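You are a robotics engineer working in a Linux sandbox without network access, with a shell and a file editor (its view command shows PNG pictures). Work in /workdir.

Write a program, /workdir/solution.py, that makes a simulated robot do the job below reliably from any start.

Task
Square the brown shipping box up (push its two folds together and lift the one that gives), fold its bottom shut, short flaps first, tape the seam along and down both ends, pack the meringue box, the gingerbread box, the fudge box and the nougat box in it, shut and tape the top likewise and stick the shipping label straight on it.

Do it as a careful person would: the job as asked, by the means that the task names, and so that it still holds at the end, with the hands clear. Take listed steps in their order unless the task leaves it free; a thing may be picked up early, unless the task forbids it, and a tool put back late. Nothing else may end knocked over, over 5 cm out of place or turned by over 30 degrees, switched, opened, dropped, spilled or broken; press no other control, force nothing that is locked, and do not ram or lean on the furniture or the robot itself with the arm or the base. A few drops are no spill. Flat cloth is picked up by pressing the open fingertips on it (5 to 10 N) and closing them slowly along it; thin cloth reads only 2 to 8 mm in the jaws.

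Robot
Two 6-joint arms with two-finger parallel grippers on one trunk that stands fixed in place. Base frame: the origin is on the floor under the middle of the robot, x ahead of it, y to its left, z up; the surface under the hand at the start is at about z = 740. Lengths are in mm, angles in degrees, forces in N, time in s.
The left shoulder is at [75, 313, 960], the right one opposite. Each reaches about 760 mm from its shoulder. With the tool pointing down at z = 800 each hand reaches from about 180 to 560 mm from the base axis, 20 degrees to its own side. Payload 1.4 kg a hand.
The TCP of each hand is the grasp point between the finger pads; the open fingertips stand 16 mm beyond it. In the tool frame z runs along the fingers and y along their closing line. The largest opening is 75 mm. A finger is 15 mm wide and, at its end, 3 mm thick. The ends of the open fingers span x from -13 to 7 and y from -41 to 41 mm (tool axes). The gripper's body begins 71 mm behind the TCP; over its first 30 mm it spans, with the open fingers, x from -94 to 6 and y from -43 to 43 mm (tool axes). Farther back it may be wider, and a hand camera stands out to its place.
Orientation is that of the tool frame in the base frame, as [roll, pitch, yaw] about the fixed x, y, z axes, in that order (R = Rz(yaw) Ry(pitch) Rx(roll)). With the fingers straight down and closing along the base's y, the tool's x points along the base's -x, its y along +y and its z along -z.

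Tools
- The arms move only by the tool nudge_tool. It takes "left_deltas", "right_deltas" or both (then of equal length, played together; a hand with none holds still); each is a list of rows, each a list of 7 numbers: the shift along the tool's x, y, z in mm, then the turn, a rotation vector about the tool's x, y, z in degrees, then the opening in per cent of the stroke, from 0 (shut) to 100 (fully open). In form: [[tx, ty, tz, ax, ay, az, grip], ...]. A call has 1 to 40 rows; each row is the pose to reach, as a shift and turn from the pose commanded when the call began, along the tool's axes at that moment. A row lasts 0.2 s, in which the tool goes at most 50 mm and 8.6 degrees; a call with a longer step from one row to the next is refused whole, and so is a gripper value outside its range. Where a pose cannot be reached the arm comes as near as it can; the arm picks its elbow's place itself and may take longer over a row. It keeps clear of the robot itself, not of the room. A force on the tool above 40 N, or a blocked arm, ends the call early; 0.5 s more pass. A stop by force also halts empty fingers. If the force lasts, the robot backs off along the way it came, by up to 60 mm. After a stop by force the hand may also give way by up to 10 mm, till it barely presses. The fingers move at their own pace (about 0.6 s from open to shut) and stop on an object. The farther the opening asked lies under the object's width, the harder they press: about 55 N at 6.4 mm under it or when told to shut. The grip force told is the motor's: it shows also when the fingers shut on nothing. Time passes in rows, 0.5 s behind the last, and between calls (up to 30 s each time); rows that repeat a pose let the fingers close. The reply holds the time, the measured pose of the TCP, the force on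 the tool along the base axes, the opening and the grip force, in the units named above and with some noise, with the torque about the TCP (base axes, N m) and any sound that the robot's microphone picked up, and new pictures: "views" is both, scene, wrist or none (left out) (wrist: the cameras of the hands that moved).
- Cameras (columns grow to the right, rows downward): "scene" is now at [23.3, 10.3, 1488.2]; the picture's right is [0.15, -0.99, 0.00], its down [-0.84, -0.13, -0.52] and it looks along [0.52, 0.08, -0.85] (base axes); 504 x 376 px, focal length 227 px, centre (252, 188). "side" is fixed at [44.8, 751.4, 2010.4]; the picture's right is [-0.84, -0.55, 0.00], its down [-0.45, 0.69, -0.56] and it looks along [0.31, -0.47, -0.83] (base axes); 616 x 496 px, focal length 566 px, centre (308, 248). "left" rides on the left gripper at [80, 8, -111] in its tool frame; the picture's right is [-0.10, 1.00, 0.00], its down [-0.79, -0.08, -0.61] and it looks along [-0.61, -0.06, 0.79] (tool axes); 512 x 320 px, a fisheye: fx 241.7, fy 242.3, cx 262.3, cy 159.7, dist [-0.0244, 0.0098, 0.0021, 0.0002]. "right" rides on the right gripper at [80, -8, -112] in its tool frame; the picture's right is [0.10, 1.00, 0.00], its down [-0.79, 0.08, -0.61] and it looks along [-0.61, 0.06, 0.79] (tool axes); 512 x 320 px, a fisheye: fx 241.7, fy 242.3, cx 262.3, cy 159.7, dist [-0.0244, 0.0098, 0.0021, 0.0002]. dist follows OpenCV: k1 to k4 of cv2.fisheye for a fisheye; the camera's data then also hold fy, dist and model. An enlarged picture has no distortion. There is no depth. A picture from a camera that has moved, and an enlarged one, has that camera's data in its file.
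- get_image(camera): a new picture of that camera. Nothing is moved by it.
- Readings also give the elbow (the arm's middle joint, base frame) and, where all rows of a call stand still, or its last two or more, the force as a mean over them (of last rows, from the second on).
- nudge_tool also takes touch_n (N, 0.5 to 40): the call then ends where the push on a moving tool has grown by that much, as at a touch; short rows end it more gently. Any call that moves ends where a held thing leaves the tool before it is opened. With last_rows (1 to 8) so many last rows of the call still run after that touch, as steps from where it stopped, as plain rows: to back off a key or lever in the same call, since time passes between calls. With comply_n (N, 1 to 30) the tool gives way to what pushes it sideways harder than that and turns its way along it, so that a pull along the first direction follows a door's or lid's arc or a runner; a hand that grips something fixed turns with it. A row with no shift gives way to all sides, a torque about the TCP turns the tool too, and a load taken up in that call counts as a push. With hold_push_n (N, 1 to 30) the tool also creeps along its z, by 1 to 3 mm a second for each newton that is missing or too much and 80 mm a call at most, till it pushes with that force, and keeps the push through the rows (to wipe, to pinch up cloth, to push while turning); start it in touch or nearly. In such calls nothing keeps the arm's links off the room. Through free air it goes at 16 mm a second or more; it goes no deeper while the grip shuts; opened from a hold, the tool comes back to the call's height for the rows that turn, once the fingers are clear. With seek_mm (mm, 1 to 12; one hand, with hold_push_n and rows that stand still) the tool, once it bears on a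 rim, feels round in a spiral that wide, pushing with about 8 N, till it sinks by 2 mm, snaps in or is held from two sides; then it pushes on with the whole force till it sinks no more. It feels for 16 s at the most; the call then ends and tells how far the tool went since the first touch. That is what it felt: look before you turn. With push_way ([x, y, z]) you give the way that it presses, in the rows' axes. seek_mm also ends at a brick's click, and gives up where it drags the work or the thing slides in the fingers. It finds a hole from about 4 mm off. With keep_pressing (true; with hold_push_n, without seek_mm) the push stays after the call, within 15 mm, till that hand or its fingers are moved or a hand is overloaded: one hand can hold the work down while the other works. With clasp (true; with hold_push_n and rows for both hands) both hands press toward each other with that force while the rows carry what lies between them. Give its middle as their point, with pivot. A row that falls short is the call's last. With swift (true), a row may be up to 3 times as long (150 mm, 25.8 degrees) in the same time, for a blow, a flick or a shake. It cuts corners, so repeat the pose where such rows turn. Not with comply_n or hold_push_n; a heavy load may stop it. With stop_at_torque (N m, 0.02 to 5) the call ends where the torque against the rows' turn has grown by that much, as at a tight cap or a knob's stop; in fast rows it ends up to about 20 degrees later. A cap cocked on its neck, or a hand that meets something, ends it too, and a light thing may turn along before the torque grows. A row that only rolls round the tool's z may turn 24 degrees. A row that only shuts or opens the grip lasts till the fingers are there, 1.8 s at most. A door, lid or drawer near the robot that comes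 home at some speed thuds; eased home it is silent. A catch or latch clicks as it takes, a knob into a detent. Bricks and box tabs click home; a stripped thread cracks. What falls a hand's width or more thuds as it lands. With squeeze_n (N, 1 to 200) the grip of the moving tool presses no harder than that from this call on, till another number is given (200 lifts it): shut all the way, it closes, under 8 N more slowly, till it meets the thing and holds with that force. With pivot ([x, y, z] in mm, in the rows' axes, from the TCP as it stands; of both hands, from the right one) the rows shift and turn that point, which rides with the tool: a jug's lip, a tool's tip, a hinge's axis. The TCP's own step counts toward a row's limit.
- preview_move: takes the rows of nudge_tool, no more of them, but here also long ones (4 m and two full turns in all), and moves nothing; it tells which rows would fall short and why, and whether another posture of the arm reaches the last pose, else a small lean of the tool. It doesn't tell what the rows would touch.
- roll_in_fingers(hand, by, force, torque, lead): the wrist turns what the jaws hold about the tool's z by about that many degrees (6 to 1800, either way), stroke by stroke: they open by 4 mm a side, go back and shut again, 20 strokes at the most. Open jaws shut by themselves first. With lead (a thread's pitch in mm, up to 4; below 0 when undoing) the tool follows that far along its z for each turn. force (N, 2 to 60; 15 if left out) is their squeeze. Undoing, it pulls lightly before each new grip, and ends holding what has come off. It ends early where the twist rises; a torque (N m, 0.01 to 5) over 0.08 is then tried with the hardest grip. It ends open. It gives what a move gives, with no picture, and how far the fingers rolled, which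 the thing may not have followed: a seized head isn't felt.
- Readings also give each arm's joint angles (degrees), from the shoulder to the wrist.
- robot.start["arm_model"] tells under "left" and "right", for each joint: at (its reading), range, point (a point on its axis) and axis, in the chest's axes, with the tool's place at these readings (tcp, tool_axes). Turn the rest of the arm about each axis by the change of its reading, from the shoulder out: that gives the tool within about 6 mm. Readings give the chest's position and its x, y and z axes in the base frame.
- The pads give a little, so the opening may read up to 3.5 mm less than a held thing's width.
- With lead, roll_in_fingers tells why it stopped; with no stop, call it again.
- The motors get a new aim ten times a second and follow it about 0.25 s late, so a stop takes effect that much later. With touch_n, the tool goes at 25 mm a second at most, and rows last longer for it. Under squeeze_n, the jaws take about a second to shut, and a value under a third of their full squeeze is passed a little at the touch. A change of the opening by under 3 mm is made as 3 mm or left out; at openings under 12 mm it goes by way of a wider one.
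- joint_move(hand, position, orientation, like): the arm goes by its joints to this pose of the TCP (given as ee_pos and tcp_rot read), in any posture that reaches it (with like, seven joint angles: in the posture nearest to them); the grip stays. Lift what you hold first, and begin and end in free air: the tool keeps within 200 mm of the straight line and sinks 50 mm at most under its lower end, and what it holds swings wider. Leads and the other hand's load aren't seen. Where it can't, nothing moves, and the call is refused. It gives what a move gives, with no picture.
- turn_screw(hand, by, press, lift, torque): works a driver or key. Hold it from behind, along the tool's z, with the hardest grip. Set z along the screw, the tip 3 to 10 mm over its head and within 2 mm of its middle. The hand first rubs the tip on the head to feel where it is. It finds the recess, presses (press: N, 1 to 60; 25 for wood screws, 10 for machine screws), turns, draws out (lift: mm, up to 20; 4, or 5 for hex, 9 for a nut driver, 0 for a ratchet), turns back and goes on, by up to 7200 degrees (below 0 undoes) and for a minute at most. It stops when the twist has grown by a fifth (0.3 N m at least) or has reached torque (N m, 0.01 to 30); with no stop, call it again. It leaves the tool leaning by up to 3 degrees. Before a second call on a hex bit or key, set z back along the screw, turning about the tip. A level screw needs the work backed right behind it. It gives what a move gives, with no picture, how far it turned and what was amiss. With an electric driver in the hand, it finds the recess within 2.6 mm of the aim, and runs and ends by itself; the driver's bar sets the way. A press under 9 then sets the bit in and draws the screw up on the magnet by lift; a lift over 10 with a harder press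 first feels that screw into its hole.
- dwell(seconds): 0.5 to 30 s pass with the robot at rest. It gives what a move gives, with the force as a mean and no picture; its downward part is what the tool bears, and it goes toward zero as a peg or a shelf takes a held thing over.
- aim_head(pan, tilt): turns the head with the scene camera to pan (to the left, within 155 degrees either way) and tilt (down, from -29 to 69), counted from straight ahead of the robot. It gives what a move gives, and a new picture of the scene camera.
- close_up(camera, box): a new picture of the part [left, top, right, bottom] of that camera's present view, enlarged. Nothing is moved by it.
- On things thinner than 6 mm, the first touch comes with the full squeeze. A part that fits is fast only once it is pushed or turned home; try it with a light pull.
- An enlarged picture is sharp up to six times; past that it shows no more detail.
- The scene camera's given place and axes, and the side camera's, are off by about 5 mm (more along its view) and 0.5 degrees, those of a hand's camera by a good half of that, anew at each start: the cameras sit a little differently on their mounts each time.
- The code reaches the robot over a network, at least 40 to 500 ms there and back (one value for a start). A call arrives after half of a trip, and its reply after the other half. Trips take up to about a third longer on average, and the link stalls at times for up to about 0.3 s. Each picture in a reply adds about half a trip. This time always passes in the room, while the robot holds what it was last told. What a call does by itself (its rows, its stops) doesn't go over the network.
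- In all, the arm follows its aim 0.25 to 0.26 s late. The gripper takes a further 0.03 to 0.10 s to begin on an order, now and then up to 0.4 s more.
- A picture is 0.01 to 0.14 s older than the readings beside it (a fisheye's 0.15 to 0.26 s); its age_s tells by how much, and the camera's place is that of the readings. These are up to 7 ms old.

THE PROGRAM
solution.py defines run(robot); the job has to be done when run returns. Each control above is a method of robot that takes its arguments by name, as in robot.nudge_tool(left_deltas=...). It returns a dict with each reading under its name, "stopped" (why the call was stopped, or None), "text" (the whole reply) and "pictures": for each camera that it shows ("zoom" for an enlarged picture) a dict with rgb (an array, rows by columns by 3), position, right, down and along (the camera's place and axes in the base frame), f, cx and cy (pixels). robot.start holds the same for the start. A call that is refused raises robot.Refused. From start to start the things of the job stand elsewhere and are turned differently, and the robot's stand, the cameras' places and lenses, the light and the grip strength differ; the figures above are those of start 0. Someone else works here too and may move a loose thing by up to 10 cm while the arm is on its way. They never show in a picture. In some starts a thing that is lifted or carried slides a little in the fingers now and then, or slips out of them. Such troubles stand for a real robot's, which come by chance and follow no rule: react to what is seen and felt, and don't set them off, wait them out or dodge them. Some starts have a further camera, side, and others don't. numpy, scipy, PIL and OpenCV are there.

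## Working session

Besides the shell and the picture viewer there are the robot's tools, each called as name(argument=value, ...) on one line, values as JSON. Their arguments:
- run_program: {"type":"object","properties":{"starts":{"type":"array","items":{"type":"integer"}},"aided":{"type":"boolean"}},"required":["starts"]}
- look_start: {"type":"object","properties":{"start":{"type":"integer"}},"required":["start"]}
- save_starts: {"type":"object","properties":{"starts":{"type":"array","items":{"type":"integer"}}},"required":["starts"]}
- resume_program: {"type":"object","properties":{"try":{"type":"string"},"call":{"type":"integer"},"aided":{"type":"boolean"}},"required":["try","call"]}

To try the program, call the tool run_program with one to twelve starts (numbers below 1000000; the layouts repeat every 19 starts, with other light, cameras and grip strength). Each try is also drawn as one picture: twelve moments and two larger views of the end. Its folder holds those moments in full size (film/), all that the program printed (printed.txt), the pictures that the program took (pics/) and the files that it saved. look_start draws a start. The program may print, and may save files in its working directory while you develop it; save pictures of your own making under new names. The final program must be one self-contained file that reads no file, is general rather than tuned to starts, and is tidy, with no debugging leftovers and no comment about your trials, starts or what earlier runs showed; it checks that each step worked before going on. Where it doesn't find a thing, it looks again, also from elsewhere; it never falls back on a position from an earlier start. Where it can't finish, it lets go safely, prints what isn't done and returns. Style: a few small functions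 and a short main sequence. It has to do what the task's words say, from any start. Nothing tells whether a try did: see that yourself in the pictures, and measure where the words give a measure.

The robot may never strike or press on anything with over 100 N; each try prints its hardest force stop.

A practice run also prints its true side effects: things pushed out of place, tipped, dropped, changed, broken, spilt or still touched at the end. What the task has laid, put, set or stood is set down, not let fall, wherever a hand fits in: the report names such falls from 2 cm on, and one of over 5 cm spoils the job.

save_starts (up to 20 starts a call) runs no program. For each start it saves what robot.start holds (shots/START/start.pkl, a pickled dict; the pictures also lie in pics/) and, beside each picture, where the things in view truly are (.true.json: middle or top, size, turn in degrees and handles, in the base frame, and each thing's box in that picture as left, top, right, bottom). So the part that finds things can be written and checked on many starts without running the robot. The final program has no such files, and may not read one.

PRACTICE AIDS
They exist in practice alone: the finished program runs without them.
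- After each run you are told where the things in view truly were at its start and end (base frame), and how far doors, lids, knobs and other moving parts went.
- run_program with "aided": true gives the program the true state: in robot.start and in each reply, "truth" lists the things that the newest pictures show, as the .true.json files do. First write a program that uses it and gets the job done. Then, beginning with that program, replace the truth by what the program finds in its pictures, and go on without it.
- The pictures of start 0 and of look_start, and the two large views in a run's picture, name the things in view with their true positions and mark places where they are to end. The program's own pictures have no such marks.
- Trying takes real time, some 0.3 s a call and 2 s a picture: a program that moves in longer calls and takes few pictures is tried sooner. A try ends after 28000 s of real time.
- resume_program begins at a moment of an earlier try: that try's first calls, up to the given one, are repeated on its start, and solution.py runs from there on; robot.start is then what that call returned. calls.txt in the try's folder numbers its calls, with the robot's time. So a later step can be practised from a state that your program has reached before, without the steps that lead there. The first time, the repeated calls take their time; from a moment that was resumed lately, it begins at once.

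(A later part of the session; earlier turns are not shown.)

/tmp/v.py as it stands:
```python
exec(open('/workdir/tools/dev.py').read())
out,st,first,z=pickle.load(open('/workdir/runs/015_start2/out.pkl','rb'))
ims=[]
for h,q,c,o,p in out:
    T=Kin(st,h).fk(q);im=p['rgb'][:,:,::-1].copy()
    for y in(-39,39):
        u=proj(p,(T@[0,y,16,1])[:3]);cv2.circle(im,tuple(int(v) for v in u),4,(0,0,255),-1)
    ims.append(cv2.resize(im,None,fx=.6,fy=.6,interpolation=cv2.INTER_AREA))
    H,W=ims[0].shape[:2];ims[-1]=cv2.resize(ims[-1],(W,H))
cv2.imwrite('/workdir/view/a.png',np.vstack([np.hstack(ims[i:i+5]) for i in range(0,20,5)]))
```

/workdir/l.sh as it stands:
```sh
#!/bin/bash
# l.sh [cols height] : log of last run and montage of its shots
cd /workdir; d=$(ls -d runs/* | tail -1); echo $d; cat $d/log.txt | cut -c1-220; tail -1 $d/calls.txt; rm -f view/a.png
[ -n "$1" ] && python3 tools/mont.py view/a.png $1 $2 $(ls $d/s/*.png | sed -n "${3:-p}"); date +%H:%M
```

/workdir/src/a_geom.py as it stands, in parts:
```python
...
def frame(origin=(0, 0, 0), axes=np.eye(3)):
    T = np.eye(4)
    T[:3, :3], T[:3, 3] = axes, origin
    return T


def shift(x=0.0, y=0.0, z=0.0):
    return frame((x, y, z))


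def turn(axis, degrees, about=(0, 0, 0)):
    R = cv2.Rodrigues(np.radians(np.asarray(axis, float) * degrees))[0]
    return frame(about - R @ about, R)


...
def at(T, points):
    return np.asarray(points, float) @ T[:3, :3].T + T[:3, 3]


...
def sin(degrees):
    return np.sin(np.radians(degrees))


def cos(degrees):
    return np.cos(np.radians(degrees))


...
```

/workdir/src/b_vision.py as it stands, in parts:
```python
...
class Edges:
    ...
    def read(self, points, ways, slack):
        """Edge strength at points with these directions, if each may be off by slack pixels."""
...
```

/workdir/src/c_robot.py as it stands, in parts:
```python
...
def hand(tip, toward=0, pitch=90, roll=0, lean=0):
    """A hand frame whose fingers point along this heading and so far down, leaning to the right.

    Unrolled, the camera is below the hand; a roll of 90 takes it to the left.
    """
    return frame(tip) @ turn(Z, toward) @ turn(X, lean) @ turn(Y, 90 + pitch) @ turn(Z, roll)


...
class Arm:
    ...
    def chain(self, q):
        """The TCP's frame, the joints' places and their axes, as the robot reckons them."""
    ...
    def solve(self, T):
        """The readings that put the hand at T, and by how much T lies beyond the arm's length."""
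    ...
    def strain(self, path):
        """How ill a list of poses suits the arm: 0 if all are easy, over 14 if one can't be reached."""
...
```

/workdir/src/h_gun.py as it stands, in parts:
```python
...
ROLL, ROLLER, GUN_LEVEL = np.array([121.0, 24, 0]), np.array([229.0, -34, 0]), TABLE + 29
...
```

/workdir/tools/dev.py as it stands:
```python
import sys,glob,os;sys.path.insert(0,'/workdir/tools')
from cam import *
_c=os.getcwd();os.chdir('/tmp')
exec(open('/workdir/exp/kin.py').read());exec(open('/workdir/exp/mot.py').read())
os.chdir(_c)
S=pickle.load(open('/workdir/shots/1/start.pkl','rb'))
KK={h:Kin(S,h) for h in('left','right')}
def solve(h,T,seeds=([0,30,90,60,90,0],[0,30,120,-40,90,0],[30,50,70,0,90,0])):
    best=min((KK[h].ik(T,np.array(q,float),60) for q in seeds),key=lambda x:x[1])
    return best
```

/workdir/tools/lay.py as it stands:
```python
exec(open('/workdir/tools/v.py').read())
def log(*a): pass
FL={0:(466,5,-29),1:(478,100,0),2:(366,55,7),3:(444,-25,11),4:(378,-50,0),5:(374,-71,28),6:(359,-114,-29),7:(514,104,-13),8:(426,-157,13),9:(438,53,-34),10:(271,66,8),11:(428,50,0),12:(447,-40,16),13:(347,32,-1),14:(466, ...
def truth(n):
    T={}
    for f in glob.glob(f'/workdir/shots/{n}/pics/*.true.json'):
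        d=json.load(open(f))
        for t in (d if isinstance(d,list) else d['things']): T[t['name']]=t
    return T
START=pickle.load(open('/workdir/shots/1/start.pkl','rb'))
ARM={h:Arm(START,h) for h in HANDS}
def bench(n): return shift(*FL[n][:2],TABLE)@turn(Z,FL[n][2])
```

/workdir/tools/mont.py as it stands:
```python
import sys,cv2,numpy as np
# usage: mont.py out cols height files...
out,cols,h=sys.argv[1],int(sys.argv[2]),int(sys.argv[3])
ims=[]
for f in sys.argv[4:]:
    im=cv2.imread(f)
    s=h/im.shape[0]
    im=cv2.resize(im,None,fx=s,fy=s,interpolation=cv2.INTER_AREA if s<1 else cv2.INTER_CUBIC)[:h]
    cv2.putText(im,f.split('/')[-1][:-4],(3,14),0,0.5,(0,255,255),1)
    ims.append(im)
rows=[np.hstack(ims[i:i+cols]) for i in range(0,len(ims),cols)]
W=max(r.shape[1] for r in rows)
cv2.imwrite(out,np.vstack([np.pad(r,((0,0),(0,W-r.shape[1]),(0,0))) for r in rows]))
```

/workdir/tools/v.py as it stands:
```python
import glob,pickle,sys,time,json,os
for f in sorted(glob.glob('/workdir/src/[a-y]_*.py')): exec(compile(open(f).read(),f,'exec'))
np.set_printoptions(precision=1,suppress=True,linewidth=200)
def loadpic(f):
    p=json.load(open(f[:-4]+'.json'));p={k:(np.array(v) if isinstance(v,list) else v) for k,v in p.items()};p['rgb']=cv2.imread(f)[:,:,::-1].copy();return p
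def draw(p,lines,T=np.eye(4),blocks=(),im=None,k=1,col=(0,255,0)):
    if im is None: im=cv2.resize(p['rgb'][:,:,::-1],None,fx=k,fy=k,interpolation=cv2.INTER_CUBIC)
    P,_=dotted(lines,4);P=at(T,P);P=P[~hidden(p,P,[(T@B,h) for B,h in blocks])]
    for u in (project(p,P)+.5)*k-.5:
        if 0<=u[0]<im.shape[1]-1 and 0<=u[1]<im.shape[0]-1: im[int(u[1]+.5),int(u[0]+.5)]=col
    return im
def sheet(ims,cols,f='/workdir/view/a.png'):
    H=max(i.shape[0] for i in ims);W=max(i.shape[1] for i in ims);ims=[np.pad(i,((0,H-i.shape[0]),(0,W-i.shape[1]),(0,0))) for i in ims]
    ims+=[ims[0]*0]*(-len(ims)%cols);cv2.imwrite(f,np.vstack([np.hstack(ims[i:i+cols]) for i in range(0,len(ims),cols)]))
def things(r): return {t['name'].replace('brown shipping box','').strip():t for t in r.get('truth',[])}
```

resume_program(try="055_start1", call=371, aided=true)

```text
start 1: the program ran to its end; ended at 774 s after 39 calls; force stops 0; side effects: order gun is still touched; picture: runs/061_start1/film.png
truly, at the start (base frame, mm): meringue box middle [409.0, 337.0, 761.0], turned -169.0 degrees; brown shipping box inside top [433.0, 180.0, 823.0], turned -90.0 degrees; gingerbread box middle [401.0, 509.0, 757.0], turned -46.0 degrees; fudge box middle [491.0, -370.0, 755.0], turned 93.0 degrees; nougat box middle [379.0, -408.0, 754.0], turned 130.0 degrees; shipping label middle [583.0, 400.0, 815.0], turned -90.0 degrees; short toadstool stem middle [448.0, -570.0, 777.0], turned -90.0 degrees; tall toadstool stem middle [498.0, -620.0, 788.0], turned -90.0 degrees; chocolate fir middle [548.0, -570.0, 795.0], turned -90.0 degrees; red tape gun middle [486.0, -204.0, 769.0], turned -2.0 degrees; short toadstool stem middle [448.0, -670.0, 777.0], turned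 -90.0 degrees; chocolate fir middle [548.0, -620.0, 795.0], turned -90.0 degrees; cake pillar middle [598.0, -570.0, 801.0], turned -90.0 degrees; drying block middle [523.0, -645.0, 754.0], turned -90.0 degrees; chocolate fir middle [548.0, -670.0, 795.0], turned -90.0 degrees; cake pillar middle [598.0, -620.0, 801.0], turned -90.0 degrees
truly, at the end (base frame, mm): brown shipping box middle [406.0, -23.0, 871.0], turned -70.0 degrees; meringue box middle [409.0, 338.0, 761.0], turned -168.0 degrees; brown shipping box inside top [483.0, 4.0, 916.0], turned -70.0 degrees; gingerbread box middle [401.0, 509.0, 757.0], turned -46.0 degrees; fudge box middle [491.0, -370.0, 755.0], turned 93.0 degrees; nougat box middle [379.0, -408.0, 754.0], turned 130.0 degrees; shipping label middle [583.0, 400.0, 815.0], turned -90.0 degrees; red tape gun middle [426.0, 177.0, 1064.0], turned -71.0 degrees; brown shipping box left bottom flap middle [459.0, 70.0, 919.0], turned to 89.6 degrees (shut 90.0, open 0.0); brown shipping box left wall middle [446.0, 109.0, 871.0], turned to 89.4 degrees (shut 90.0, open 0.0); brown shipping box front bottom flap middle [444.0, -10.0, 924.0], turned to 86.9 degrees (shut 90.0, open 0.0); brown shipping box back bottom flap middle [523.0, 16.0, 925.0], turned to 86.6 degrees (shut 90.0, open 0.0); brown shipping box left top flap middle [446.0, 109.0, 784.0], turned to 0.0 degrees (shut 90.0, open 0.0); brown shipping box back wall middle [561.0, 30.0, 871.0], turned to 90.6 degrees (shut 90.0, open 0.0); brown shipping box right bottom flap middle [508.0, -64.0, 919.0], turned to 89.5 degrees (shut 90.0, open 0.0); brown shipping box front top flap middle [406.0, -24.0, 780.0], turned to -0.7 degrees (shut 90.0, open 0.0)
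truly, parts that move: brown shipping box left bottom flap turns from 90 (shut) to 0 (open) degrees: 90 at the start, 89.6 to 90 on the way, 89.6 at the end; brown shipping box left wall turns from 90 (shut) to 0 (open) degrees: 89.4 at the start, 89.4 to 89.4 on the way, 89.4 at the end; brown shipping box front bottom flap turns from 90 (shut) to 0 (open) degrees: 90.3 at the start, 86.9 to 90.3 on the way, 86.9 at the end; brown shipping box back bottom flap turns from 90 (shut) to 0 (open) degrees: 90.3 at the start, 86.6 to 90.3 on the way, 86.6 at the end; brown shipping box back wall turns from 90 (shut) to 0 (open) degrees: 90.6 at the start, 90.6 to 90.6 on the way, 90.6 at the end; brown shipping box left top flap turns from 90 (shut) to 0 (open) degrees: 0 at the start, 0 to 0 on the way, 0 at the end; brown shipping box right bottom flap turns from 90 (shut) to 0 (open) degrees: 90 at the start, 89.5 to 90 on the way, 89.5 at the end; brown shipping box front top flap turns from 90 (shut) to 0 (open) degrees: -1.1 at the start, -1.3 to -0.7 on the way, -0.7 at the end
```

```bash
cd /workdir; ./l.sh 4 380
```

```text
runs/061_start1
(-165, -60, 135, 0, 0) 1 roller [-163.3    1.7  -59.5] trim [ 0.  -0.4  0.5] F [ 4.6  7.3 -0.5] []
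(-140, -65, 135, 0, 0) 3 roller [-138.9   -1.7  -64.5] trim [-0.9  1.2  2. ] F [-4.1 -5.6 -6.7] []
(-127, -65, 135, 0, 0) 0 roller [-127.2    0.1  -64.7] trim [-0.8  1.2  1.9] F [-5.3 -6.9 -7. ] []
(-126, -65, 135, 4, 0) 0 roller [-125.3    1.2  -64.5] trim [-0.8  0.9  1.8] F [-9.2 -7.1 -6.8] []
(-126, -45, 135, 4, 0) 0 roller [-125.1   -1.   -42.6] trim [-0.8  0.9  1.6] F [ -4.    1.5 -10.1] []
(-126, -25, 135, 4, 0) 0 roller [-124.5   -0.8  -26. ] trim [-0.8  1.2  1.8] F [ -5.4   0.4 -10.3] ['heard: rip']
(-126, -8, 135, 4, 0) 0 roller [-125.1   -1.4   -7.4] trim [-0.8  1.4  1.8] F [ -4.4   1.  -11.3] ['heard: rip']
(-127, -8, 135, 0.01, 0) 0 roller [-129.8   -2.5   -7.1] trim [-0.8  1.9  1.9] F [ 2.   2.8 -8.3] []
s-127_z-8_e135 | bbf=90 bw=91 fbf=90 ftf=-1 lbf=90 lw=89 rbf=90 | in [484.0, 5.0, 916.0] -70.0 | box [407.0, -23.0, 871.0] 90 | tips [437.6  69.3 922.5] [ 568.2 -266.5 1024. ]
(-128, 20, 125, 0, 0) 1 roller [-126.7    0.6   19.2] trim [-1.2  2.   1.9] F [-1.1  0.2 -9.5] []
(-108, 20, 100, 0, 0) 3 roller [-110.6    0.    19.4] trim [-0.5  2.1  2.4] F [-1.6  0.4 -9.3] []
s-108_z20_e100 | bbf=90 bw=91 fbf=90 ftf=-1 lbf=90 lw=89 rbf=90 | in [484.0, 4.0, 916.0] -70.0 | box [407.0, -23.0, 871.0] 90 | tips [437.5  69.3 922.1] [ 533.3 -162.7 1121. ]
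(-108, 12, 100, 0, -4) 3 roller [-110.8    1.2    7.4] trim [ 1.1 -1.6  2.4] F [-2.1  3.   0.6] []
(-85, 12, 92, 0, -5) 2 roller [-81.7   0.1   7. ] trim [-0.4 -1.4  2.4] F [-1.1  4.9 -7.4] []
s-85_z12_e92 | bbf=90 bw=91 fbf=90 ftf=-1 lbf=90 lw=89 rbf=90 | in [484.0, 4.0, 916.0] -70.0 | box [407.0, -23.0, 871.0] 90 | tips [437.9  69.2 922.3] [ 517.6 -112.4 1115.6]
(-55, 12, 83, 0, -5) 0 roller [-56.6  -0.5   6.4] trim [-0.3 -1.3  2.4] F [-3.1  8.6 -6.5] []
(-20, 12, 72, 0, -5) 0 roller [-20.3   0.7   6.3] trim [-0.3 -1.5  2.4] F [-6.4  7.9 -6.2] []
(15, 12, 60, 0, -5) 0 roller [12.7  0.4 10.1] trim [-0.2 -1.5  2.4] F [-6.9  8.4 -4.2] []
(50, 12, 50, 0, -5) 0 roller [50.4 -0.8 10.6] trim [-0.2 -1.3  2.4] F [-9.4  7.9 -3.5] []
(80, 12, 40, 0, -4) 2 roller [82.4 -1.4 10.6] trim [-0.8 -0.6  2.4] F [-9.1  6.2 -5.1] ['heard: snap']
(100, 12, 35, 0, -3) 0 roller [98.1 -0.7 11.2] trim [-0.6 -0.4  2.4] F [-14.6  11.1  -7.3] []
s100_z12_e35 | bbf=87 bw=91 fbf=87 ftf=-1 lbf=90 lw=89 rbf=90 | in [483.0, 4.0, 916.0] -70.0 | box [406.0, -23.0, 871.0] 90 | tips [252.8 472.  999.4] [ 407.1  219.  1072.9]
410 774.0 s close_up
10:14
```

View /workdir/view/a.png

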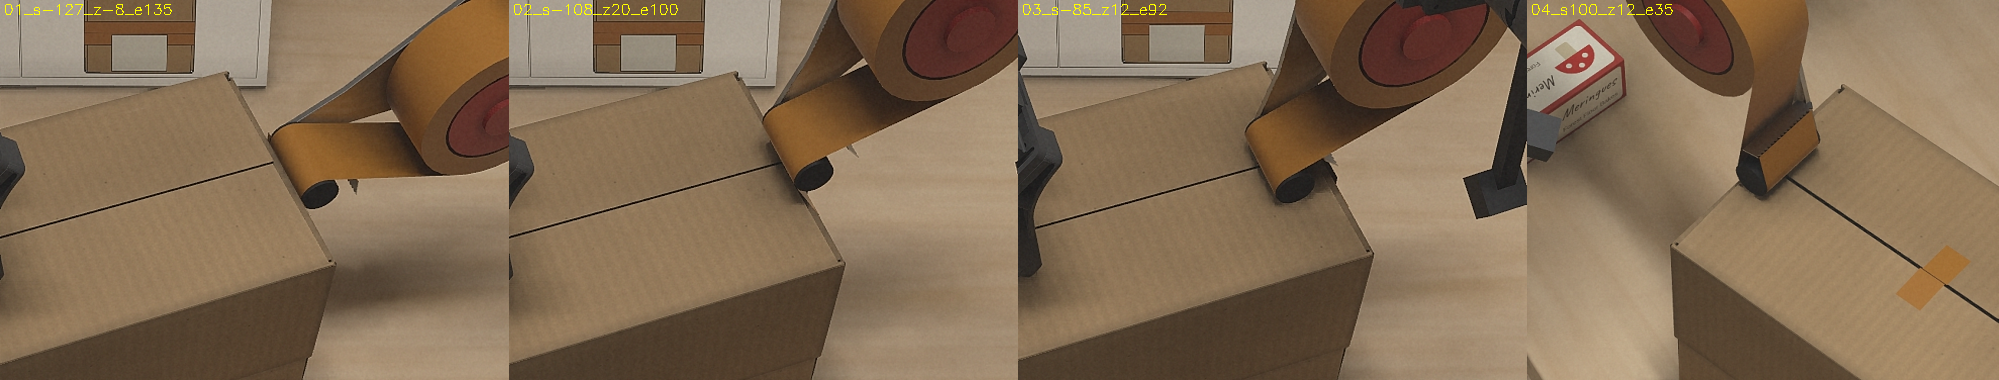

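```bash
cd /workdir; cat > /tmp/s5.py <<'E'
exec(open('/workdir/tools/lay.py').read())
def gun_at(S,s,z,e): return S@frame((s,0,z),np.array([[-cos(e),0,-sin(e)],[-sin(e),0,cos(e)],[0,1,0]]).T)@frame(-ROLLER)
B=hand((45,0,-10),0,85,180)
t=np.linspace(0,1,8)[:,None]
def balls(a,T):
    q,_=a.solve(T);P=a.chain(q)[1]
    L=[(P[i]+(P[i+1]-P[i])*t,r) for i,r in ((1,42),(2,40),(3,42),(4,42))]+[(at(T,np.array([0,0,-186])+t*(0,0,80)),40),(at(T,np.array([0,0,-135])+t*(90,0,0)),22),
       (at(T,[(-70,0,-90),(-30,0,-80),(-40,30,-85),(-40,-30,-85)]),32),(at(T,[(-20,0,-40)]),22),(at(T,[(0,0,-12)]),10)]
    return np.vstack([np.c_[p,np.full(len(p),r)] for p,r in L])
def gunballs(G): return np.c_[at(G,[ROLL,(50,0,0),(0,0,0),(-50,0,0),(190,-10,0),ROLLER]),[58,20,20,20,32,28]]
def clear(A,Bb): return (np.linalg.norm(A[:,None,:3]-Bb[:,:3],axis=2)-A[:,3:]-Bb[:,3]).min()
if __name__=='__main__':
 for x,y,yaw in ((469,0,19),(469,-60,19),(469,-120,19),(480,-60,35),(480,-120,35),(480,-120,50),(450,-120,5)):
  seat=shift(x,y,871)@turn(Z,yaw);S=seat@shift(z=55)@turn(Z,90)
  HS=[]
  for tx,ty in ((65,80),(65,30),(65,-20)):
    for tw in (0,-30,-60,-90,-120):
     for p in (45,60,75,90):
      for r in (0,-45,45,-90,90):
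       H=seat@hand((tx,ty,55),tw,p,r);s=ARM['left'].strain([H,shift(z=40)@H])
       if s<6: HS.append((balls(ARM['left'],H),(tx,ty,tw,p,r)))
  print(x,y,yaw,len(HS))
  for e in (0,15,30,45,58):
    G=[gun_at(S,126,z,e) for z in (5,-60)];R=np.vstack([balls(ARM['right'],g@B) for g in G]+[gunballs(g) for g in G])
    res=sorted([(round(clear(L,R)),k) for L,k in HS])[::-1]
    print('  e',e,'strain',round(ARM['right'].strain([g@B for g in G])),res[:3])
E
python3 /tmp/s5.py
```

```text
469 0 19 100
  e 0 strain 16 [(7, (65, 30, -30, 45, 90)), (7, (65, 30, -30, 45, -45)), (5, (65, 80, -30, 60, 90))]
  e 15 strain 3 [(-8, (65, 30, -30, 45, -45)), (-13, (65, 80, 0, 45, 0)), (-13, (65, 30, -30, 45, 0))]
  e 30 strain 0 [(-16, (65, 30, -30, 45, -45)), (-25, (65, 80, 0, 45, 0)), (-25, (65, 30, -30, 45, 0))]
  e 45 strain 0 [(-35, (65, 80, -90, 45, 0)), (-40, (65, 80, -90, 45, -45)), (-47, (65, 80, -30, 75, -90))]
  e 58 strain 0 [(-32, (65, 80, -90, 45, -90)), (-35, (65, 80, -90, 45, -45)), (-44, (65, 80, -90, 60, -45))]
469 -60 19 75
  e 0 strain 8 [(6, (65, 30, -30, 45, -45)), (5, (65, 30, -60, 45, -90)), (2, (65, 80, -60, 60, -90))]
  e 15 strain 3 [(-15, (65, 30, -30, 45, -45)), (-15, (65, 30, -60, 45, 90)), (-15, (65, 30, -60, 45, 45))]
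  e 30 strain 0 [(-22, (65, 30, -30, 45, -45)), (-27, (65, 80, -30, 60, -45)), (-29, (65, 30, -30, 45, -90))]
  e 45 strain 0 [(-37, (65, 80, -90, 45, -45)), (-40, (65, 80, -90, 45, 0)), (-41, (65, 80, -30, 75, -90))]
  e 58 strain 0 [(-29, (65, 80, -90, 45, -45)), (-29, (65, 80, -90, 45, -90)), (-40, (65, 80, -90, 60, -45))]
469 -120 19 47
  e 0 strain 8 [(15, (65, 30, -30, 45, -45)), (14, (65, 30, -90, 45, 45)), (13, (65, 30, -60, 45, -45))]
  e 15 strain 3 [(-10, (65, 30, -90, 45, 45)), (-12, (65, 80, -60, 60, -90)), (-12, (65, 30, -30, 45, -45))]
  e 30 strain 0 [(-21, (65, 80, -90, 60, 45)), (-22, (65, 80, -30, 60, -45)), (-23, (65, 30, -90, 45, 45))]
  e 45 strain 0 [(-33, (65, 80, -90, 45, 0)), (-46, (65, 80, -90, 45, -45)), (-50, (65, 80, -90, 45, -90))]
  e 58 strain 0 [(-29, (65, 80, -90, 45, -45)), (-29, (65, 80, -90, 45, -90)), (-41, (65, 80, -90, 45, 0))]
480 -60 35 83
  e 0 strain 56 [(31, (65, 30, -60, 60, -45)), (30, (65, 30, -90, 60, -90)), (30, (65, -20, -60, 45, -45))]
  e 15 strain 47 [(20, (65, 30, -60, 60, -90)), (18, (65, 80, -120, 45, 0)), (14, (65, 30, -120, 45, 45))]
  e 30 strain 31 [(6, (65, 30, -120, 45, 45)), (0, (65, 80, -120, 45, 0)), (-1, (65, 30, -60, 60, -90))]
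  e 45 strain 8 [(-16, (65, 80, -120, 45, -90)), (-24, (65, 30, -120, 45, -45)), (-28, (65, 80, -120, 45, -45))]
  e 58 strain 0 [(6, (65, 80, -120, 45, -45)), (-1, (65, 80, -120, 45, -90)), (-13, (65, 30, -120, 45, -45))]
480 -120 35 64
  e 0 strain 62 [(46, (65, -20, -90, 45, 45)), (45, (65, 30, -90, 60, -90)), (41, (65, -20, -60, 45, -45))]
  e 15 strain 47 [(20, (65, 30, -60, 60, -90)), (18, (65, 80, -120, 45, 0)), (16, (65, -20, -90, 45, -90))]
  e 30 strain 31 [(0, (65, 80, -120, 45, 0)), (-1, (65, 30, -60, 60, -90)), (-7, (65, 80, -120, 45, -45))]
  e 45 strain 8 [(-2, (65, 80, -120, 45, -45)), (-16, (65, 80, -120, 45, -90)), (-19, (65, 80, -120, 45, 0))]
  e 58 strain 0 [(6, (65, 80, -120, 45, -45)), (-1, (65, 80, -120, 45, -90)), (-8, (65, 30, -120, 45, 0))]
480 -120 50 65
  e 0 strain 114 [(55, (65, -20, -120, 45, 0)), (53, (65, 30, -120, 45, 0)), (51, (65, -20, -90, 45, -90))]
  e 15 strain 85 [(49, (65, 30, -120, 45, 0)), (39, (65, -20, -120, 45, 45)), (35, (65, 30, -90, 60, -90))]
  e 30 strain 54 [(39, (65, 30, -120, 45, 0)), (24, (65, -20, -120, 45, 45)), (19, (65, -20, -120, 45, 0))]
  e 45 strain 24 [(31, (65, -20, -120, 45, 0)), (19, (65, 30, -120, 45, 0)), (16, (65, -20, -120, 45, 45))]
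  e 58 strain 0 [(32, (65, -20, -120, 45, 0)), (12, (65, 30, -120, 45, -45)), (6, (65, 80, -120, 45, -45))]
450 -120 5 49
  e 0 strain 0 [(42, (65, -20, -60, 45, 90)), (31, (65, -20, -30, 45, 90)), (28, (65, -20, -30, 45, -45))]
  e 15 strain 0 [(12, (65, 30, -30, 45, -45)), (10, (65, -20, -60, 45, 90)), (8, (65, -20, -30, 45, -90))]
  e 30 strain 0 [(-28, (65, 30, -30, 45, -45)), (-29, (65, 80, 0, 45, 0)), (-31, (65, 30, -30, 45, 0))]
  e 45 strain 0 [(-50, (65, 80, -90, 45, -90)), (-55, (65, 80, -90, 45, 0)), (-56, (65, -20, -60, 45, 0))]
  e 58 strain 0 [(-38, (65, 80, -90, 45, -90)), (-52, (65, 80, -90, 45, 0)), (-58, (65, -20, -60, 45, -45))]
```

```bash
cd /workdir; ls shots/1/pics; cat /tmp/s2.py | head -30; python3 tools/mont.py view/a.png 3 500 $(ls shots/{1,3,4,5,6,7}/pics/*side.png 2>/dev/null)
```

```text
000_left.json
000_left.png
000_left.true.json
000_right.json
000_right.png
000_right.true.json
000_scene.json
000_scene.png
000_scene.true.json
000_side.json
000_side.png
000_side.true.json
exec(open('/workdir/tools/lay.py').read())
ims=[]
for n in range(19):
    s=pickle.load(open(f'/workdir/shots/{n}/start.pkl','rb'))
    p=s['pictures']['side'] if 'side' in s['pictures'] else s['pictures']['scene']
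    p={k:(np.array(v) if isinstance(v,list) else v) for k,v in p.items()}
    xs,ys=np.meshgrid(np.arange(850,100,-3.),np.arange(600,-750,-3.),indexing='ij')
    uv=project(p,np.dstack([xs,ys,xs*0+745])).astype(np.float32)
    im=cv2.remap(p['rgb'][:,:,::-1].copy(),uv[...,0],uv[...,1],cv2.INTER_LINEAR)
    for x in (300,450,600): cv2.line(im,(0,(850-x)//3),(8,(850-x)//3),(0,255,0))
    for x in (300,450,600):
        for y in (300,0,-300,-600): cv2.circle(im,((600-y)//3,(850-x)//3),1,(0,255,0),-1)
    cv2.putText(im,str(n),(12,16),0,.6,(0,255,255),2);ims.append(im)
sheet(ims,4)
```

View /workdir/view/a.png

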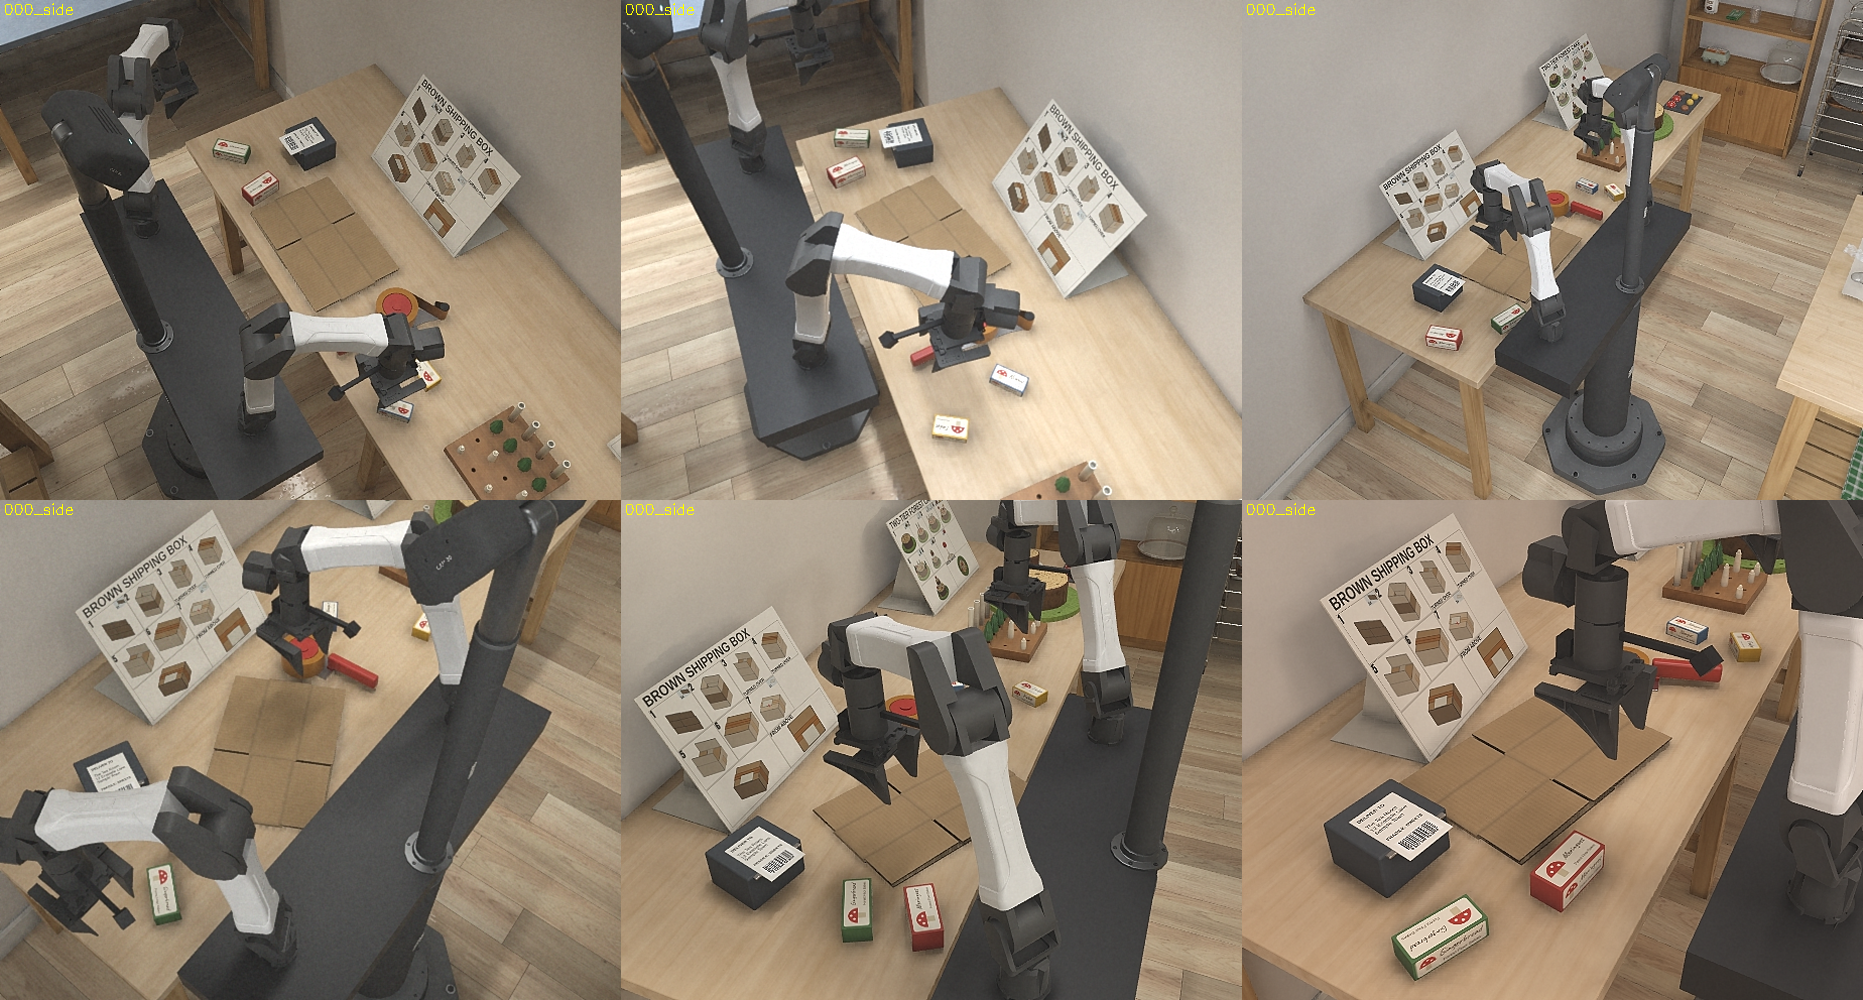

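```bash
cd /workdir; cat tools/v.py; python3 /tmp/s2.py; python3 - <<'E'
exec(open('/workdir/tools/lay.py').read())
print([k for k in truth(1)])
print(truth(1)['red tape gun'],truth(1)['meringue box'])
E
```

```text
import glob,pickle,sys,time,json,os
for f in sorted(glob.glob('/workdir/src/[a-y]_*.py')): exec(compile(open(f).read(),f,'exec'))
np.set_printoptions(precision=1,suppress=True,linewidth=200)
def loadpic(f):
    p=json.load(open(f[:-4]+'.json'));p={k:(np.array(v) if isinstance(v,list) else v) for k,v in p.items()};p['rgb']=cv2.imread(f)[:,:,::-1].copy();return p
def draw(p,lines,T=np.eye(4),blocks=(),im=None,k=1,col=(0,255,0)):
    if im is None: im=cv2.resize(p['rgb'][:,:,::-1],None,fx=k,fy=k,interpolation=cv2.INTER_CUBIC)
    P,_=dotted(lines,4);P=at(T,P);P=P[~hidden(p,P,[(T@B,h) for B,h in blocks])]
    for u in (project(p,P)+.5)*k-.5:
        if 0<=u[0]<im.shape[1]-1 and 0<=u[1]<im.shape[0]-1: im[int(u[1]+.5),int(u[0]+.5)]=col
    return im
def sheet(ims,cols,f='/workdir/view/a.png'):
    H=max(i.shape[0] for i in ims);W=max(i.shape[1] for i in ims);ims=[np.pad(i,((0,H-i.shape[0]),(0,W-i.shape[1]),(0,0))) for i in ims]
    ims+=[ims[0]*0]*(-len(ims)%cols);cv2.imwrite(f,np.vstack([np.hstack(ims[i:i+cols]) for i in range(0,len(ims),cols)]))
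def things(r): return {t['name'].replace('brown shipping box','').strip():t for t in r.get('truth',[])}
['meringue box', 'brown shipping box inside', 'gingerbread box', 'fudge box', 'nougat box', 'shipping label', 'short toadstool stem', 'tall toadstool stem', 'chocolate fir', 'red tape gun', 'cake pillar', 'drying block']
{'name': 'red tape gun', 'centre': [486.0, -204.0, 769.0], 'size': [307.0, 125.0, 58.0], 'yaw': -2.0, 'tilt': 0, 'foot_top_z': [740.0, 798.0], 'handles': [[392.0, -218.0, 769.0]], 'box': [-2, 158, 55, 234]} {'name': 'meringue box', 'centre': [409.0, 337.0, 761.0], 'size': [100.0, 50.0, 42.0], 'yaw': -169.0, 'tilt': 0, 'foot_top_z': [740.0, 782.0], 'box': [112, 138, 166, 198]}
```

View /workdir/view/a.png

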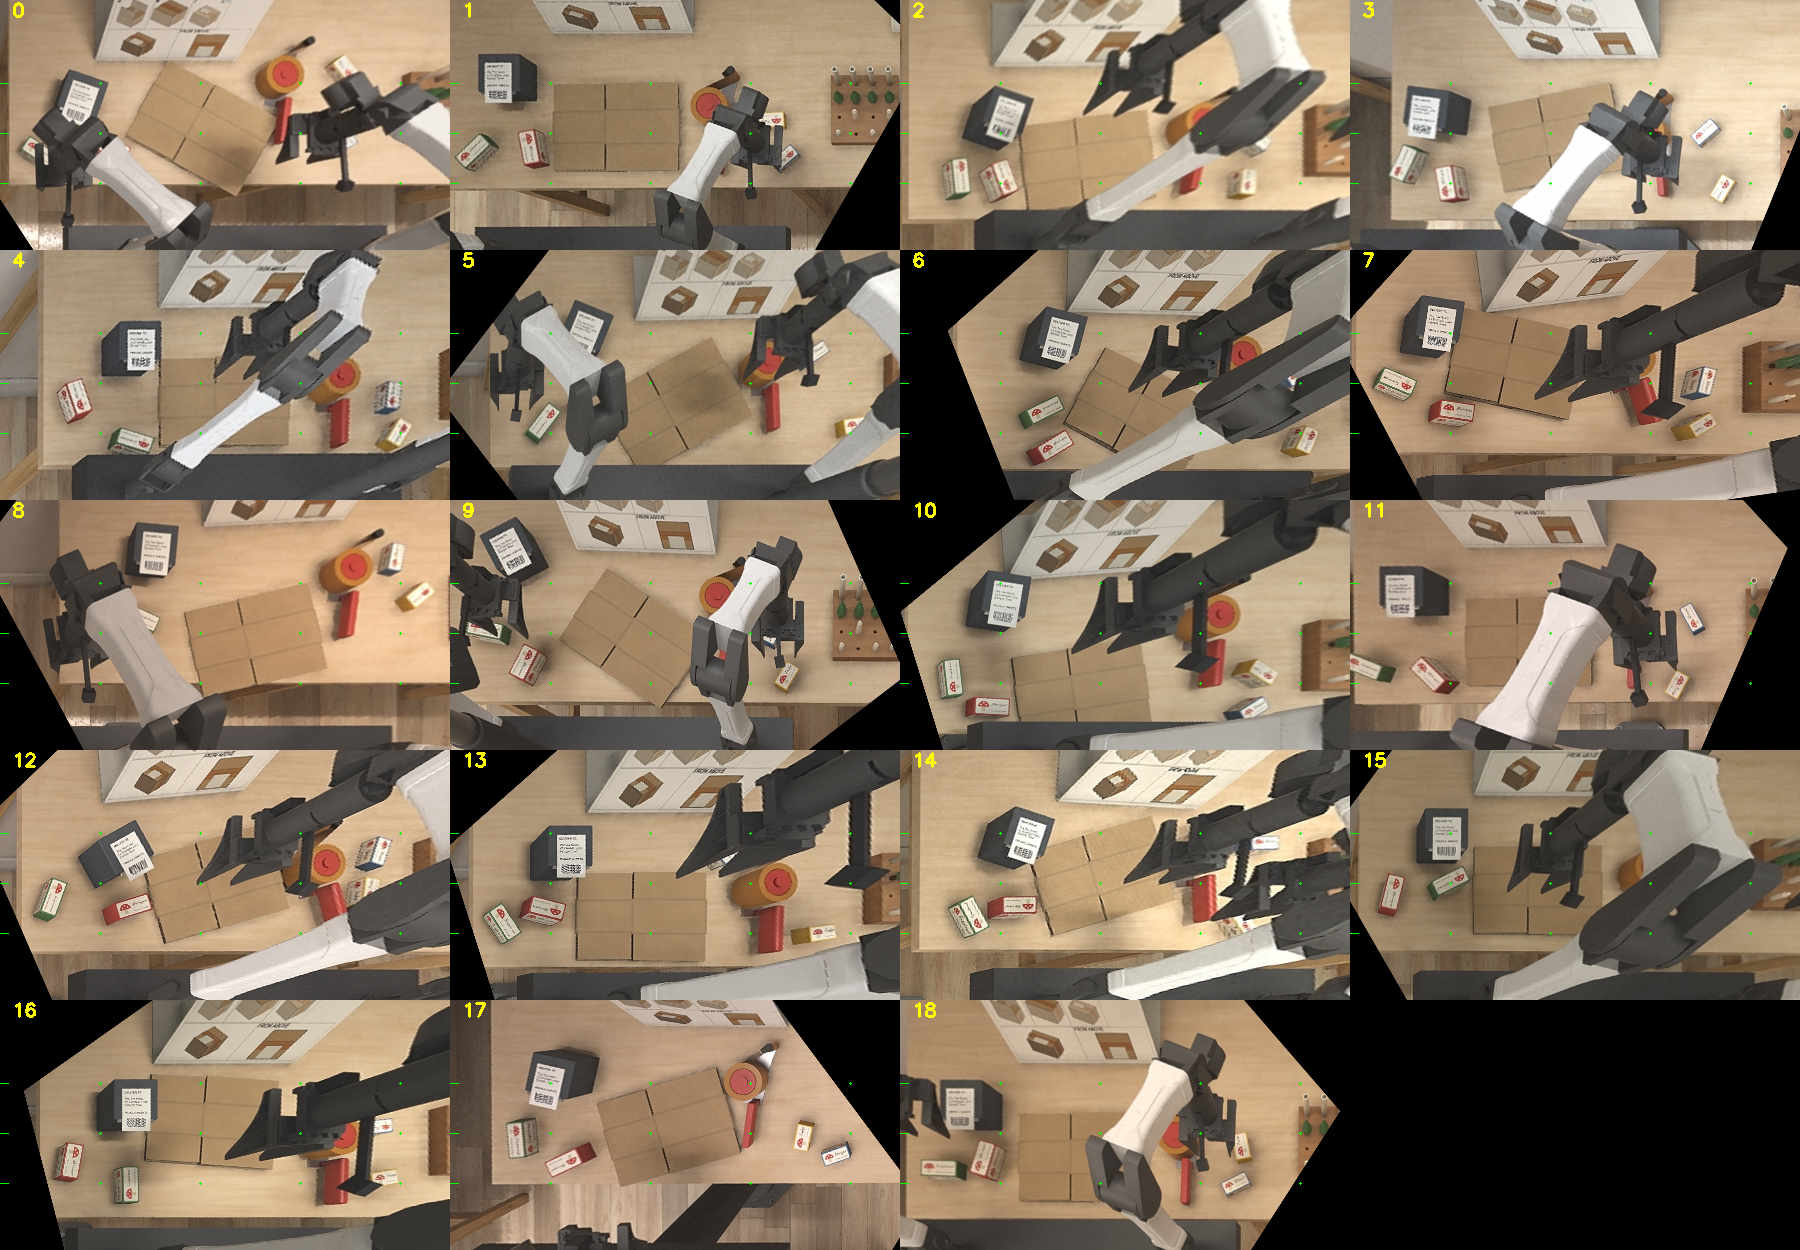

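```bash
cd /workdir; cat > /tmp/s6.py <<'E'
exec(open('/tmp/s5.py').read().split("if __name__")[0])
import itertools
def gunballs(G): return np.c_[at(G,[ROLL,(50,0,0),(0,0,0),(-50,0,0),(190,-10,0),ROLLER]),[56,20,20,20,32,28]]
for pitch,(x,y,yaw) in itertools.product((90,108),((450,-40,50),(450,-40,60),(450,-40,70),(480,-40,60),(450,30,60),(450,-110,60),(450,-40,80))):
  B=hand((42,0,-10),0,pitch,180);out=[]
  for top in (926,850):
    seat=shift(x,y,top-55)@turn(Z,yaw);S=seat@shift(z=55)@turn(Z,90)
    K1=[(-150,-60,100),(-126,10,100),(-30,12,100)];K2=[(30,12,80),(110,12,50),(126,-60,45),(126,-60,62)]
    st=[round(ARM['right'].strain(gun_at(S,*k)@B)) for k in K1+K2]
    R=lambda K:np.vstack([np.vstack([balls(ARM['right'],gun_at(S,*k)@B),gunballs(gun_at(S,*k))]) for k in K])
    R1,R2=R(K1),R(K2);r1=[];r2=[]
    for p in (45,60,75):
      H=seat@hand((0,72,55),-90,p)
      if ARM['left'].strain([H,shift(z=60)@H])<6: r1.append((round(clear(balls(ARM['left'],H),R1)),p))
    for ty,tw,p,r in itertools.product((40,-20),(-90,-120,-150),(45,60),(0,-45,45)):
      H=seat@hand((68,ty,55),tw,p,r)
      if ARM['left'].strain([H,shift(z=40)@H])<6: r2.append((round(clear(balls(ARM['left'],H),R2)),ty,tw,p,r))
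    print(pitch,x,y,yaw,top,st,max(r1,default=0),sorted(r2)[::-1][:2])
E
python3 /tmp/s6.py
```

```text
90 450 -40 50 926 [0, 0, 0, 0, 25, 48, 9] (70, 45) [(11, 40, -120, 45, -45), (7, 40, -150, 45, 0)]
90 450 -40 50 850 [0, 0, 0, 0, 25, 51, 9] (70, 45) [(25, 40, -150, 45, -45), (11, 40, -120, 45, -45)]
90 450 -40 60 926 [0, 0, 0, 0, 20, 46, 2] (70, 45) [(25, 40, -150, 45, -45), (11, 40, -120, 45, -45)]
90 450 -40 60 850 [0, 0, 0, 0, 20, 55, 2] (70, 45) [(25, 40, -150, 45, -45), (11, 40, -120, 45, -45)]
90 450 -40 70 926 [0, 0, 0, 0, 7, 35, 0] (70, 45) [(25, 40, -150, 45, -45), (11, 40, -120, 45, -45)]
90 450 -40 70 850 [0, 0, 0, 0, 7, 49, 3] (70, 45) [(25, 40, -150, 45, -45), (11, 40, -120, 45, -45)]
90 480 -40 60 926 [0, 0, 0, 0, 0, 16, 0] (70, 45) [(25, 40, -150, 45, -45), (11, 40, -120, 45, -45)]
90 480 -40 60 850 [0, 0, 0, 0, 0, 24, 0] (70, 45) [(25, 40, -150, 45, -45), (11, 40, -120, 45, -45)]
90 450 30 60 926 [0, 0, 0, 0, 20, 46, 2] (70, 45) [(25, 40, -150, 45, -45), (11, 40, -120, 45, -45)]
90 450 30 60 850 [0, 0, 0, 0, 20, 48, 2] (70, 45) [(25, 40, -150, 45, -45), (11, 40, -120, 45, -45)]
90 450 -110 60 926 [0, 0, 0, 0, 20, 49, 2] (70, 45) [(25, 40, -150, 45, -45), (11, 40, -120, 45, -45)]
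90 450 -110 60 850 [0, 0, 0, 0, 22, 61, 11] (70, 45) [(25, 40, -150, 45, -45), (11, 40, -120, 45, -45)]
90 450 -40 80 926 [1, 0, 0, 0, 0, 22, 0] (70, 45) [(25, 40, -150, 45, -45), (11, 40, -120, 45, -45)]
90 450 -40 80 850 [1, 0, 0, 0, 2, 33, 6] (70, 45) [(25, 40, -150, 45, -45), (11, 40, -120, 45, -45)]
108 450 -40 50 926 [7, 0, 0, 0, 0, 23, 11] (70, 45) [(11, 40, -120, 45, -45), (7, 40, -150, 45, 0)]
108 450 -40 50 850 [19, 10, 14, 13, 13, 45, 34] (70, 45) [(25, 40, -150, 45, -45), (11, 40, -120, 45, -45)]
108 450 -40 60 926 [5, 0, 0, 0, 0, 22, 13] (70, 45) [(25, 40, -150, 45, -45), (11, 40, -120, 45, -45)]
108 450 -40 60 850 [16, 8, 15, 17, 16, 50, 41] (70, 45) [(25, 40, -150, 45, -45), (11, 40, -120, 45, -45)]
108 450 -40 70 926 [3, 0, 2, 3, 0, 20, 17] (70, 45) [(25, 40, -150, 45, -45), (11, 40, -120, 45, -45)]
108 450 -40 70 850 [12, 7, 17, 23, 21, 55, 49] (70, 45) [(25, 40, -150, 45, -45), (11, 40, -120, 45, -45)]
108 480 -40 60 926 [0, 0, 0, 0, 0, 15, 13] (70, 45) [(25, 40, -150, 45, -45), (11, 40, -120, 45, -45)]
108 480 -40 60 850 [9, 3, 11, 15, 16, 41, 38] (70, 45) [(25, 40, -150, 45, -45), (11, 40, -120, 45, -45)]
108 450 30 60 926 [0, 0, 0, 0, 0, 17, 9] (70, 45) [(25, 40, -150, 45, -45), (11, 40, -120, 45, -45)]
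108 450 30 60 850 [10, 2, 9, 11, 11, 37, 30] (70, 45) [(25, 40, -150, 45, -45), (11, 40, -120, 45, -45)]
108 450 -110 60 926 [11, 2, 6, 3, 0, 24, 14] (70, 45) [(25, 40, -150, 45, -45), (11, 40, -120, 45, -45)]
108 450 -110 60 850 [21, 15, 22, 25, 19, 69, 55] (70, 45) [(25, 40, -150, 45, -45), (11, 40, -120, 45, -45)]
108 450 -40 80 926 [0, 0, 8, 17, 0, 29, 29] (70, 45) [(25, 40, -150, 45, -45), (11, 40, -120, 45, -45)]
108 450 -40 80 850 [5, 6, 21, 34, 33, 70, 61] (70, 45) [(25, 40, -150, 45, -45), (11, 40, -120, 45, -45)]
```

```bash
cd /workdir; cat > /tmp/s7.py <<'E'
exec(open('/tmp/s6.py').read().split("for pitch,")[0])
a=ARM['right'];print(a.limits)
def why(T):
    q,b=a.solve(T);room=np.minimum(q-a.limits[0],a.limits[1]-q);w,c=at(T,[(0,0,-186),(85,0,-130)])
    return 'w%d,%d c%d j%d:%d'%(w[0],w[2],c[0],room.argmin(),room.min())
for yaw,pitch,(x,y) in itertools.product((35,45,55),(90,102),((470,0),(470,-70))):
  B=hand((42,0,-10),0,pitch,180);out=[]
  for top in (926,850):
    seat=shift(x,y,top-55)@turn(Z,yaw);S=seat@shift(z=55)@turn(Z,90)
    K2=[(126,5,48),(126,-55,48),(126,-55,62)]
    R2=np.vstack([np.vstack([balls(ARM['right'],gun_at(S,*k)@B),gunballs(gun_at(S,*k))]) for k in K2]);r2=[]
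    for ty,tw,p,r in itertools.product((70,20,-30),(-60,-90,-120,-150),(35,45,60),(0,-45,45)):
      H=seat@hand((68,ty,55),tw,p,r)
      if ARM['left'].strain([H,shift(z=40)@H])<6: r2.append((round(clear(balls(ARM['left'],H)[:-2],R2)),ty,tw,p,r))
    print(yaw,pitch,x,y,top,why(gun_at(S,126,-55,48)@B),sorted(r2)[::-1][:2])
E
python3 /tmp/s7.py
```

```text
[[-148.  -88.    2.  -88.    2. -118.]
 [ 173.  118.  175.   88.  178.  118.]]
35 90 470 0 926 w196,1032 c274 j3:43 [(-27, 70, -90, 60, 0), (-27, 20, -60, 60, -45)]
35 90 470 0 850 w196,956 c274 j3:28 [(-4, -30, -120, 45, 45), (-7, 70, -120, 60, -45)]
35 90 470 -70 926 w196,1032 c274 j3:37 [(-2, 70, -120, 35, -45), (-10, 20, -120, 35, -45)]
35 90 470 -70 850 w196,956 c274 j3:19 [(4, 70, -120, 35, -45), (-3, 70, -120, 45, -45)]
35 102 470 0 926 w214,1003 c301 j3:22 [(-16, 20, -90, 60, 45), (-19, 20, -90, 60, 0)]
35 102 470 0 850 w214,927 c301 j3:7 [(11, -30, -90, 60, 45), (10, -30, -60, 60, -45)]
35 102 470 -70 926 w214,1003 c301 j3:16 [(-2, 70, -120, 35, -45), (-10, 20, -120, 35, -45)]
35 102 470 -70 850 w214,927 c301 j3:-1 [(4, 70, -120, 35, -45), (-3, 70, -120, 45, -45)]
45 90 470 0 926 w185,1032 c265 j3:38 [(3, 70, -120, 35, -45), (-6, 70, -120, 45, -45)]
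45 90 470 0 850 w185,956 c265 j3:21 [(12, 70, -120, 35, -45), (10, 70, -120, 45, -45)]
45 90 470 -70 926 w185,1032 c265 j3:35 [(20, 20, -120, 35, -45), (16, -30, -120, 35, -45)]
45 90 470 -70 850 w185,956 c265 j3:13 [(29, 70, -150, 35, -45), (21, 70, -150, 45, -45)]
45 102 470 0 926 w207,1003 c292 j3:18 [(3, 70, -120, 35, -45), (-6, 70, -120, 45, -45)]
45 102 470 0 850 w207,927 c292 j3:1 [(12, 70, -120, 35, -45), (10, 70, -120, 45, -45)]
45 102 470 -70 926 w207,1003 c292 j3:14 [(20, 20, -120, 35, -45), (16, -30, -120, 35, -45)]
45 102 470 -70 850 w207,927 c292 j3:-8 [(29, 70, -150, 35, -45), (21, 70, -150, 45, -45)]
55 90 470 0 926 w184,1032 c262 j3:35 [(33, 20, -150, 35, -45), (29, 70, -150, 35, -45)]
55 90 470 0 850 w184,956 c262 j3:15 [(33, 20, -150, 35, -45), (30, -30, -120, 35, 0)]
55 90 470 -70 926 w184,1032 c262 j2:25 [(54, 20, -150, 35, -45), (37, -30, -150, 35, 45)]
55 90 470 -70 850 w184,956 c262 j3:9 [(54, 20, -150, 35, -45), (54, -30, -150, 35, 0)]
55 102 470 0 926 w207,1003 c288 j3:15 [(33, 20, -150, 35, -45), (29, 70, -150, 35, -45)]
55 102 470 0 850 w207,927 c288 j3:-5 [(33, 20, -150, 35, -45), (30, -30, -120, 35, 0)]
55 102 470 -70 926 w207,1003 c288 j3:13 [(54, 20, -150, 35, -45), (37, -30, -150, 35, 45)]
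55 102 470 -70 850 w207,927 c288 j3:-15 [(54, 20, -150, 35, -45), (54, -30, -150, 35, 0)]
```

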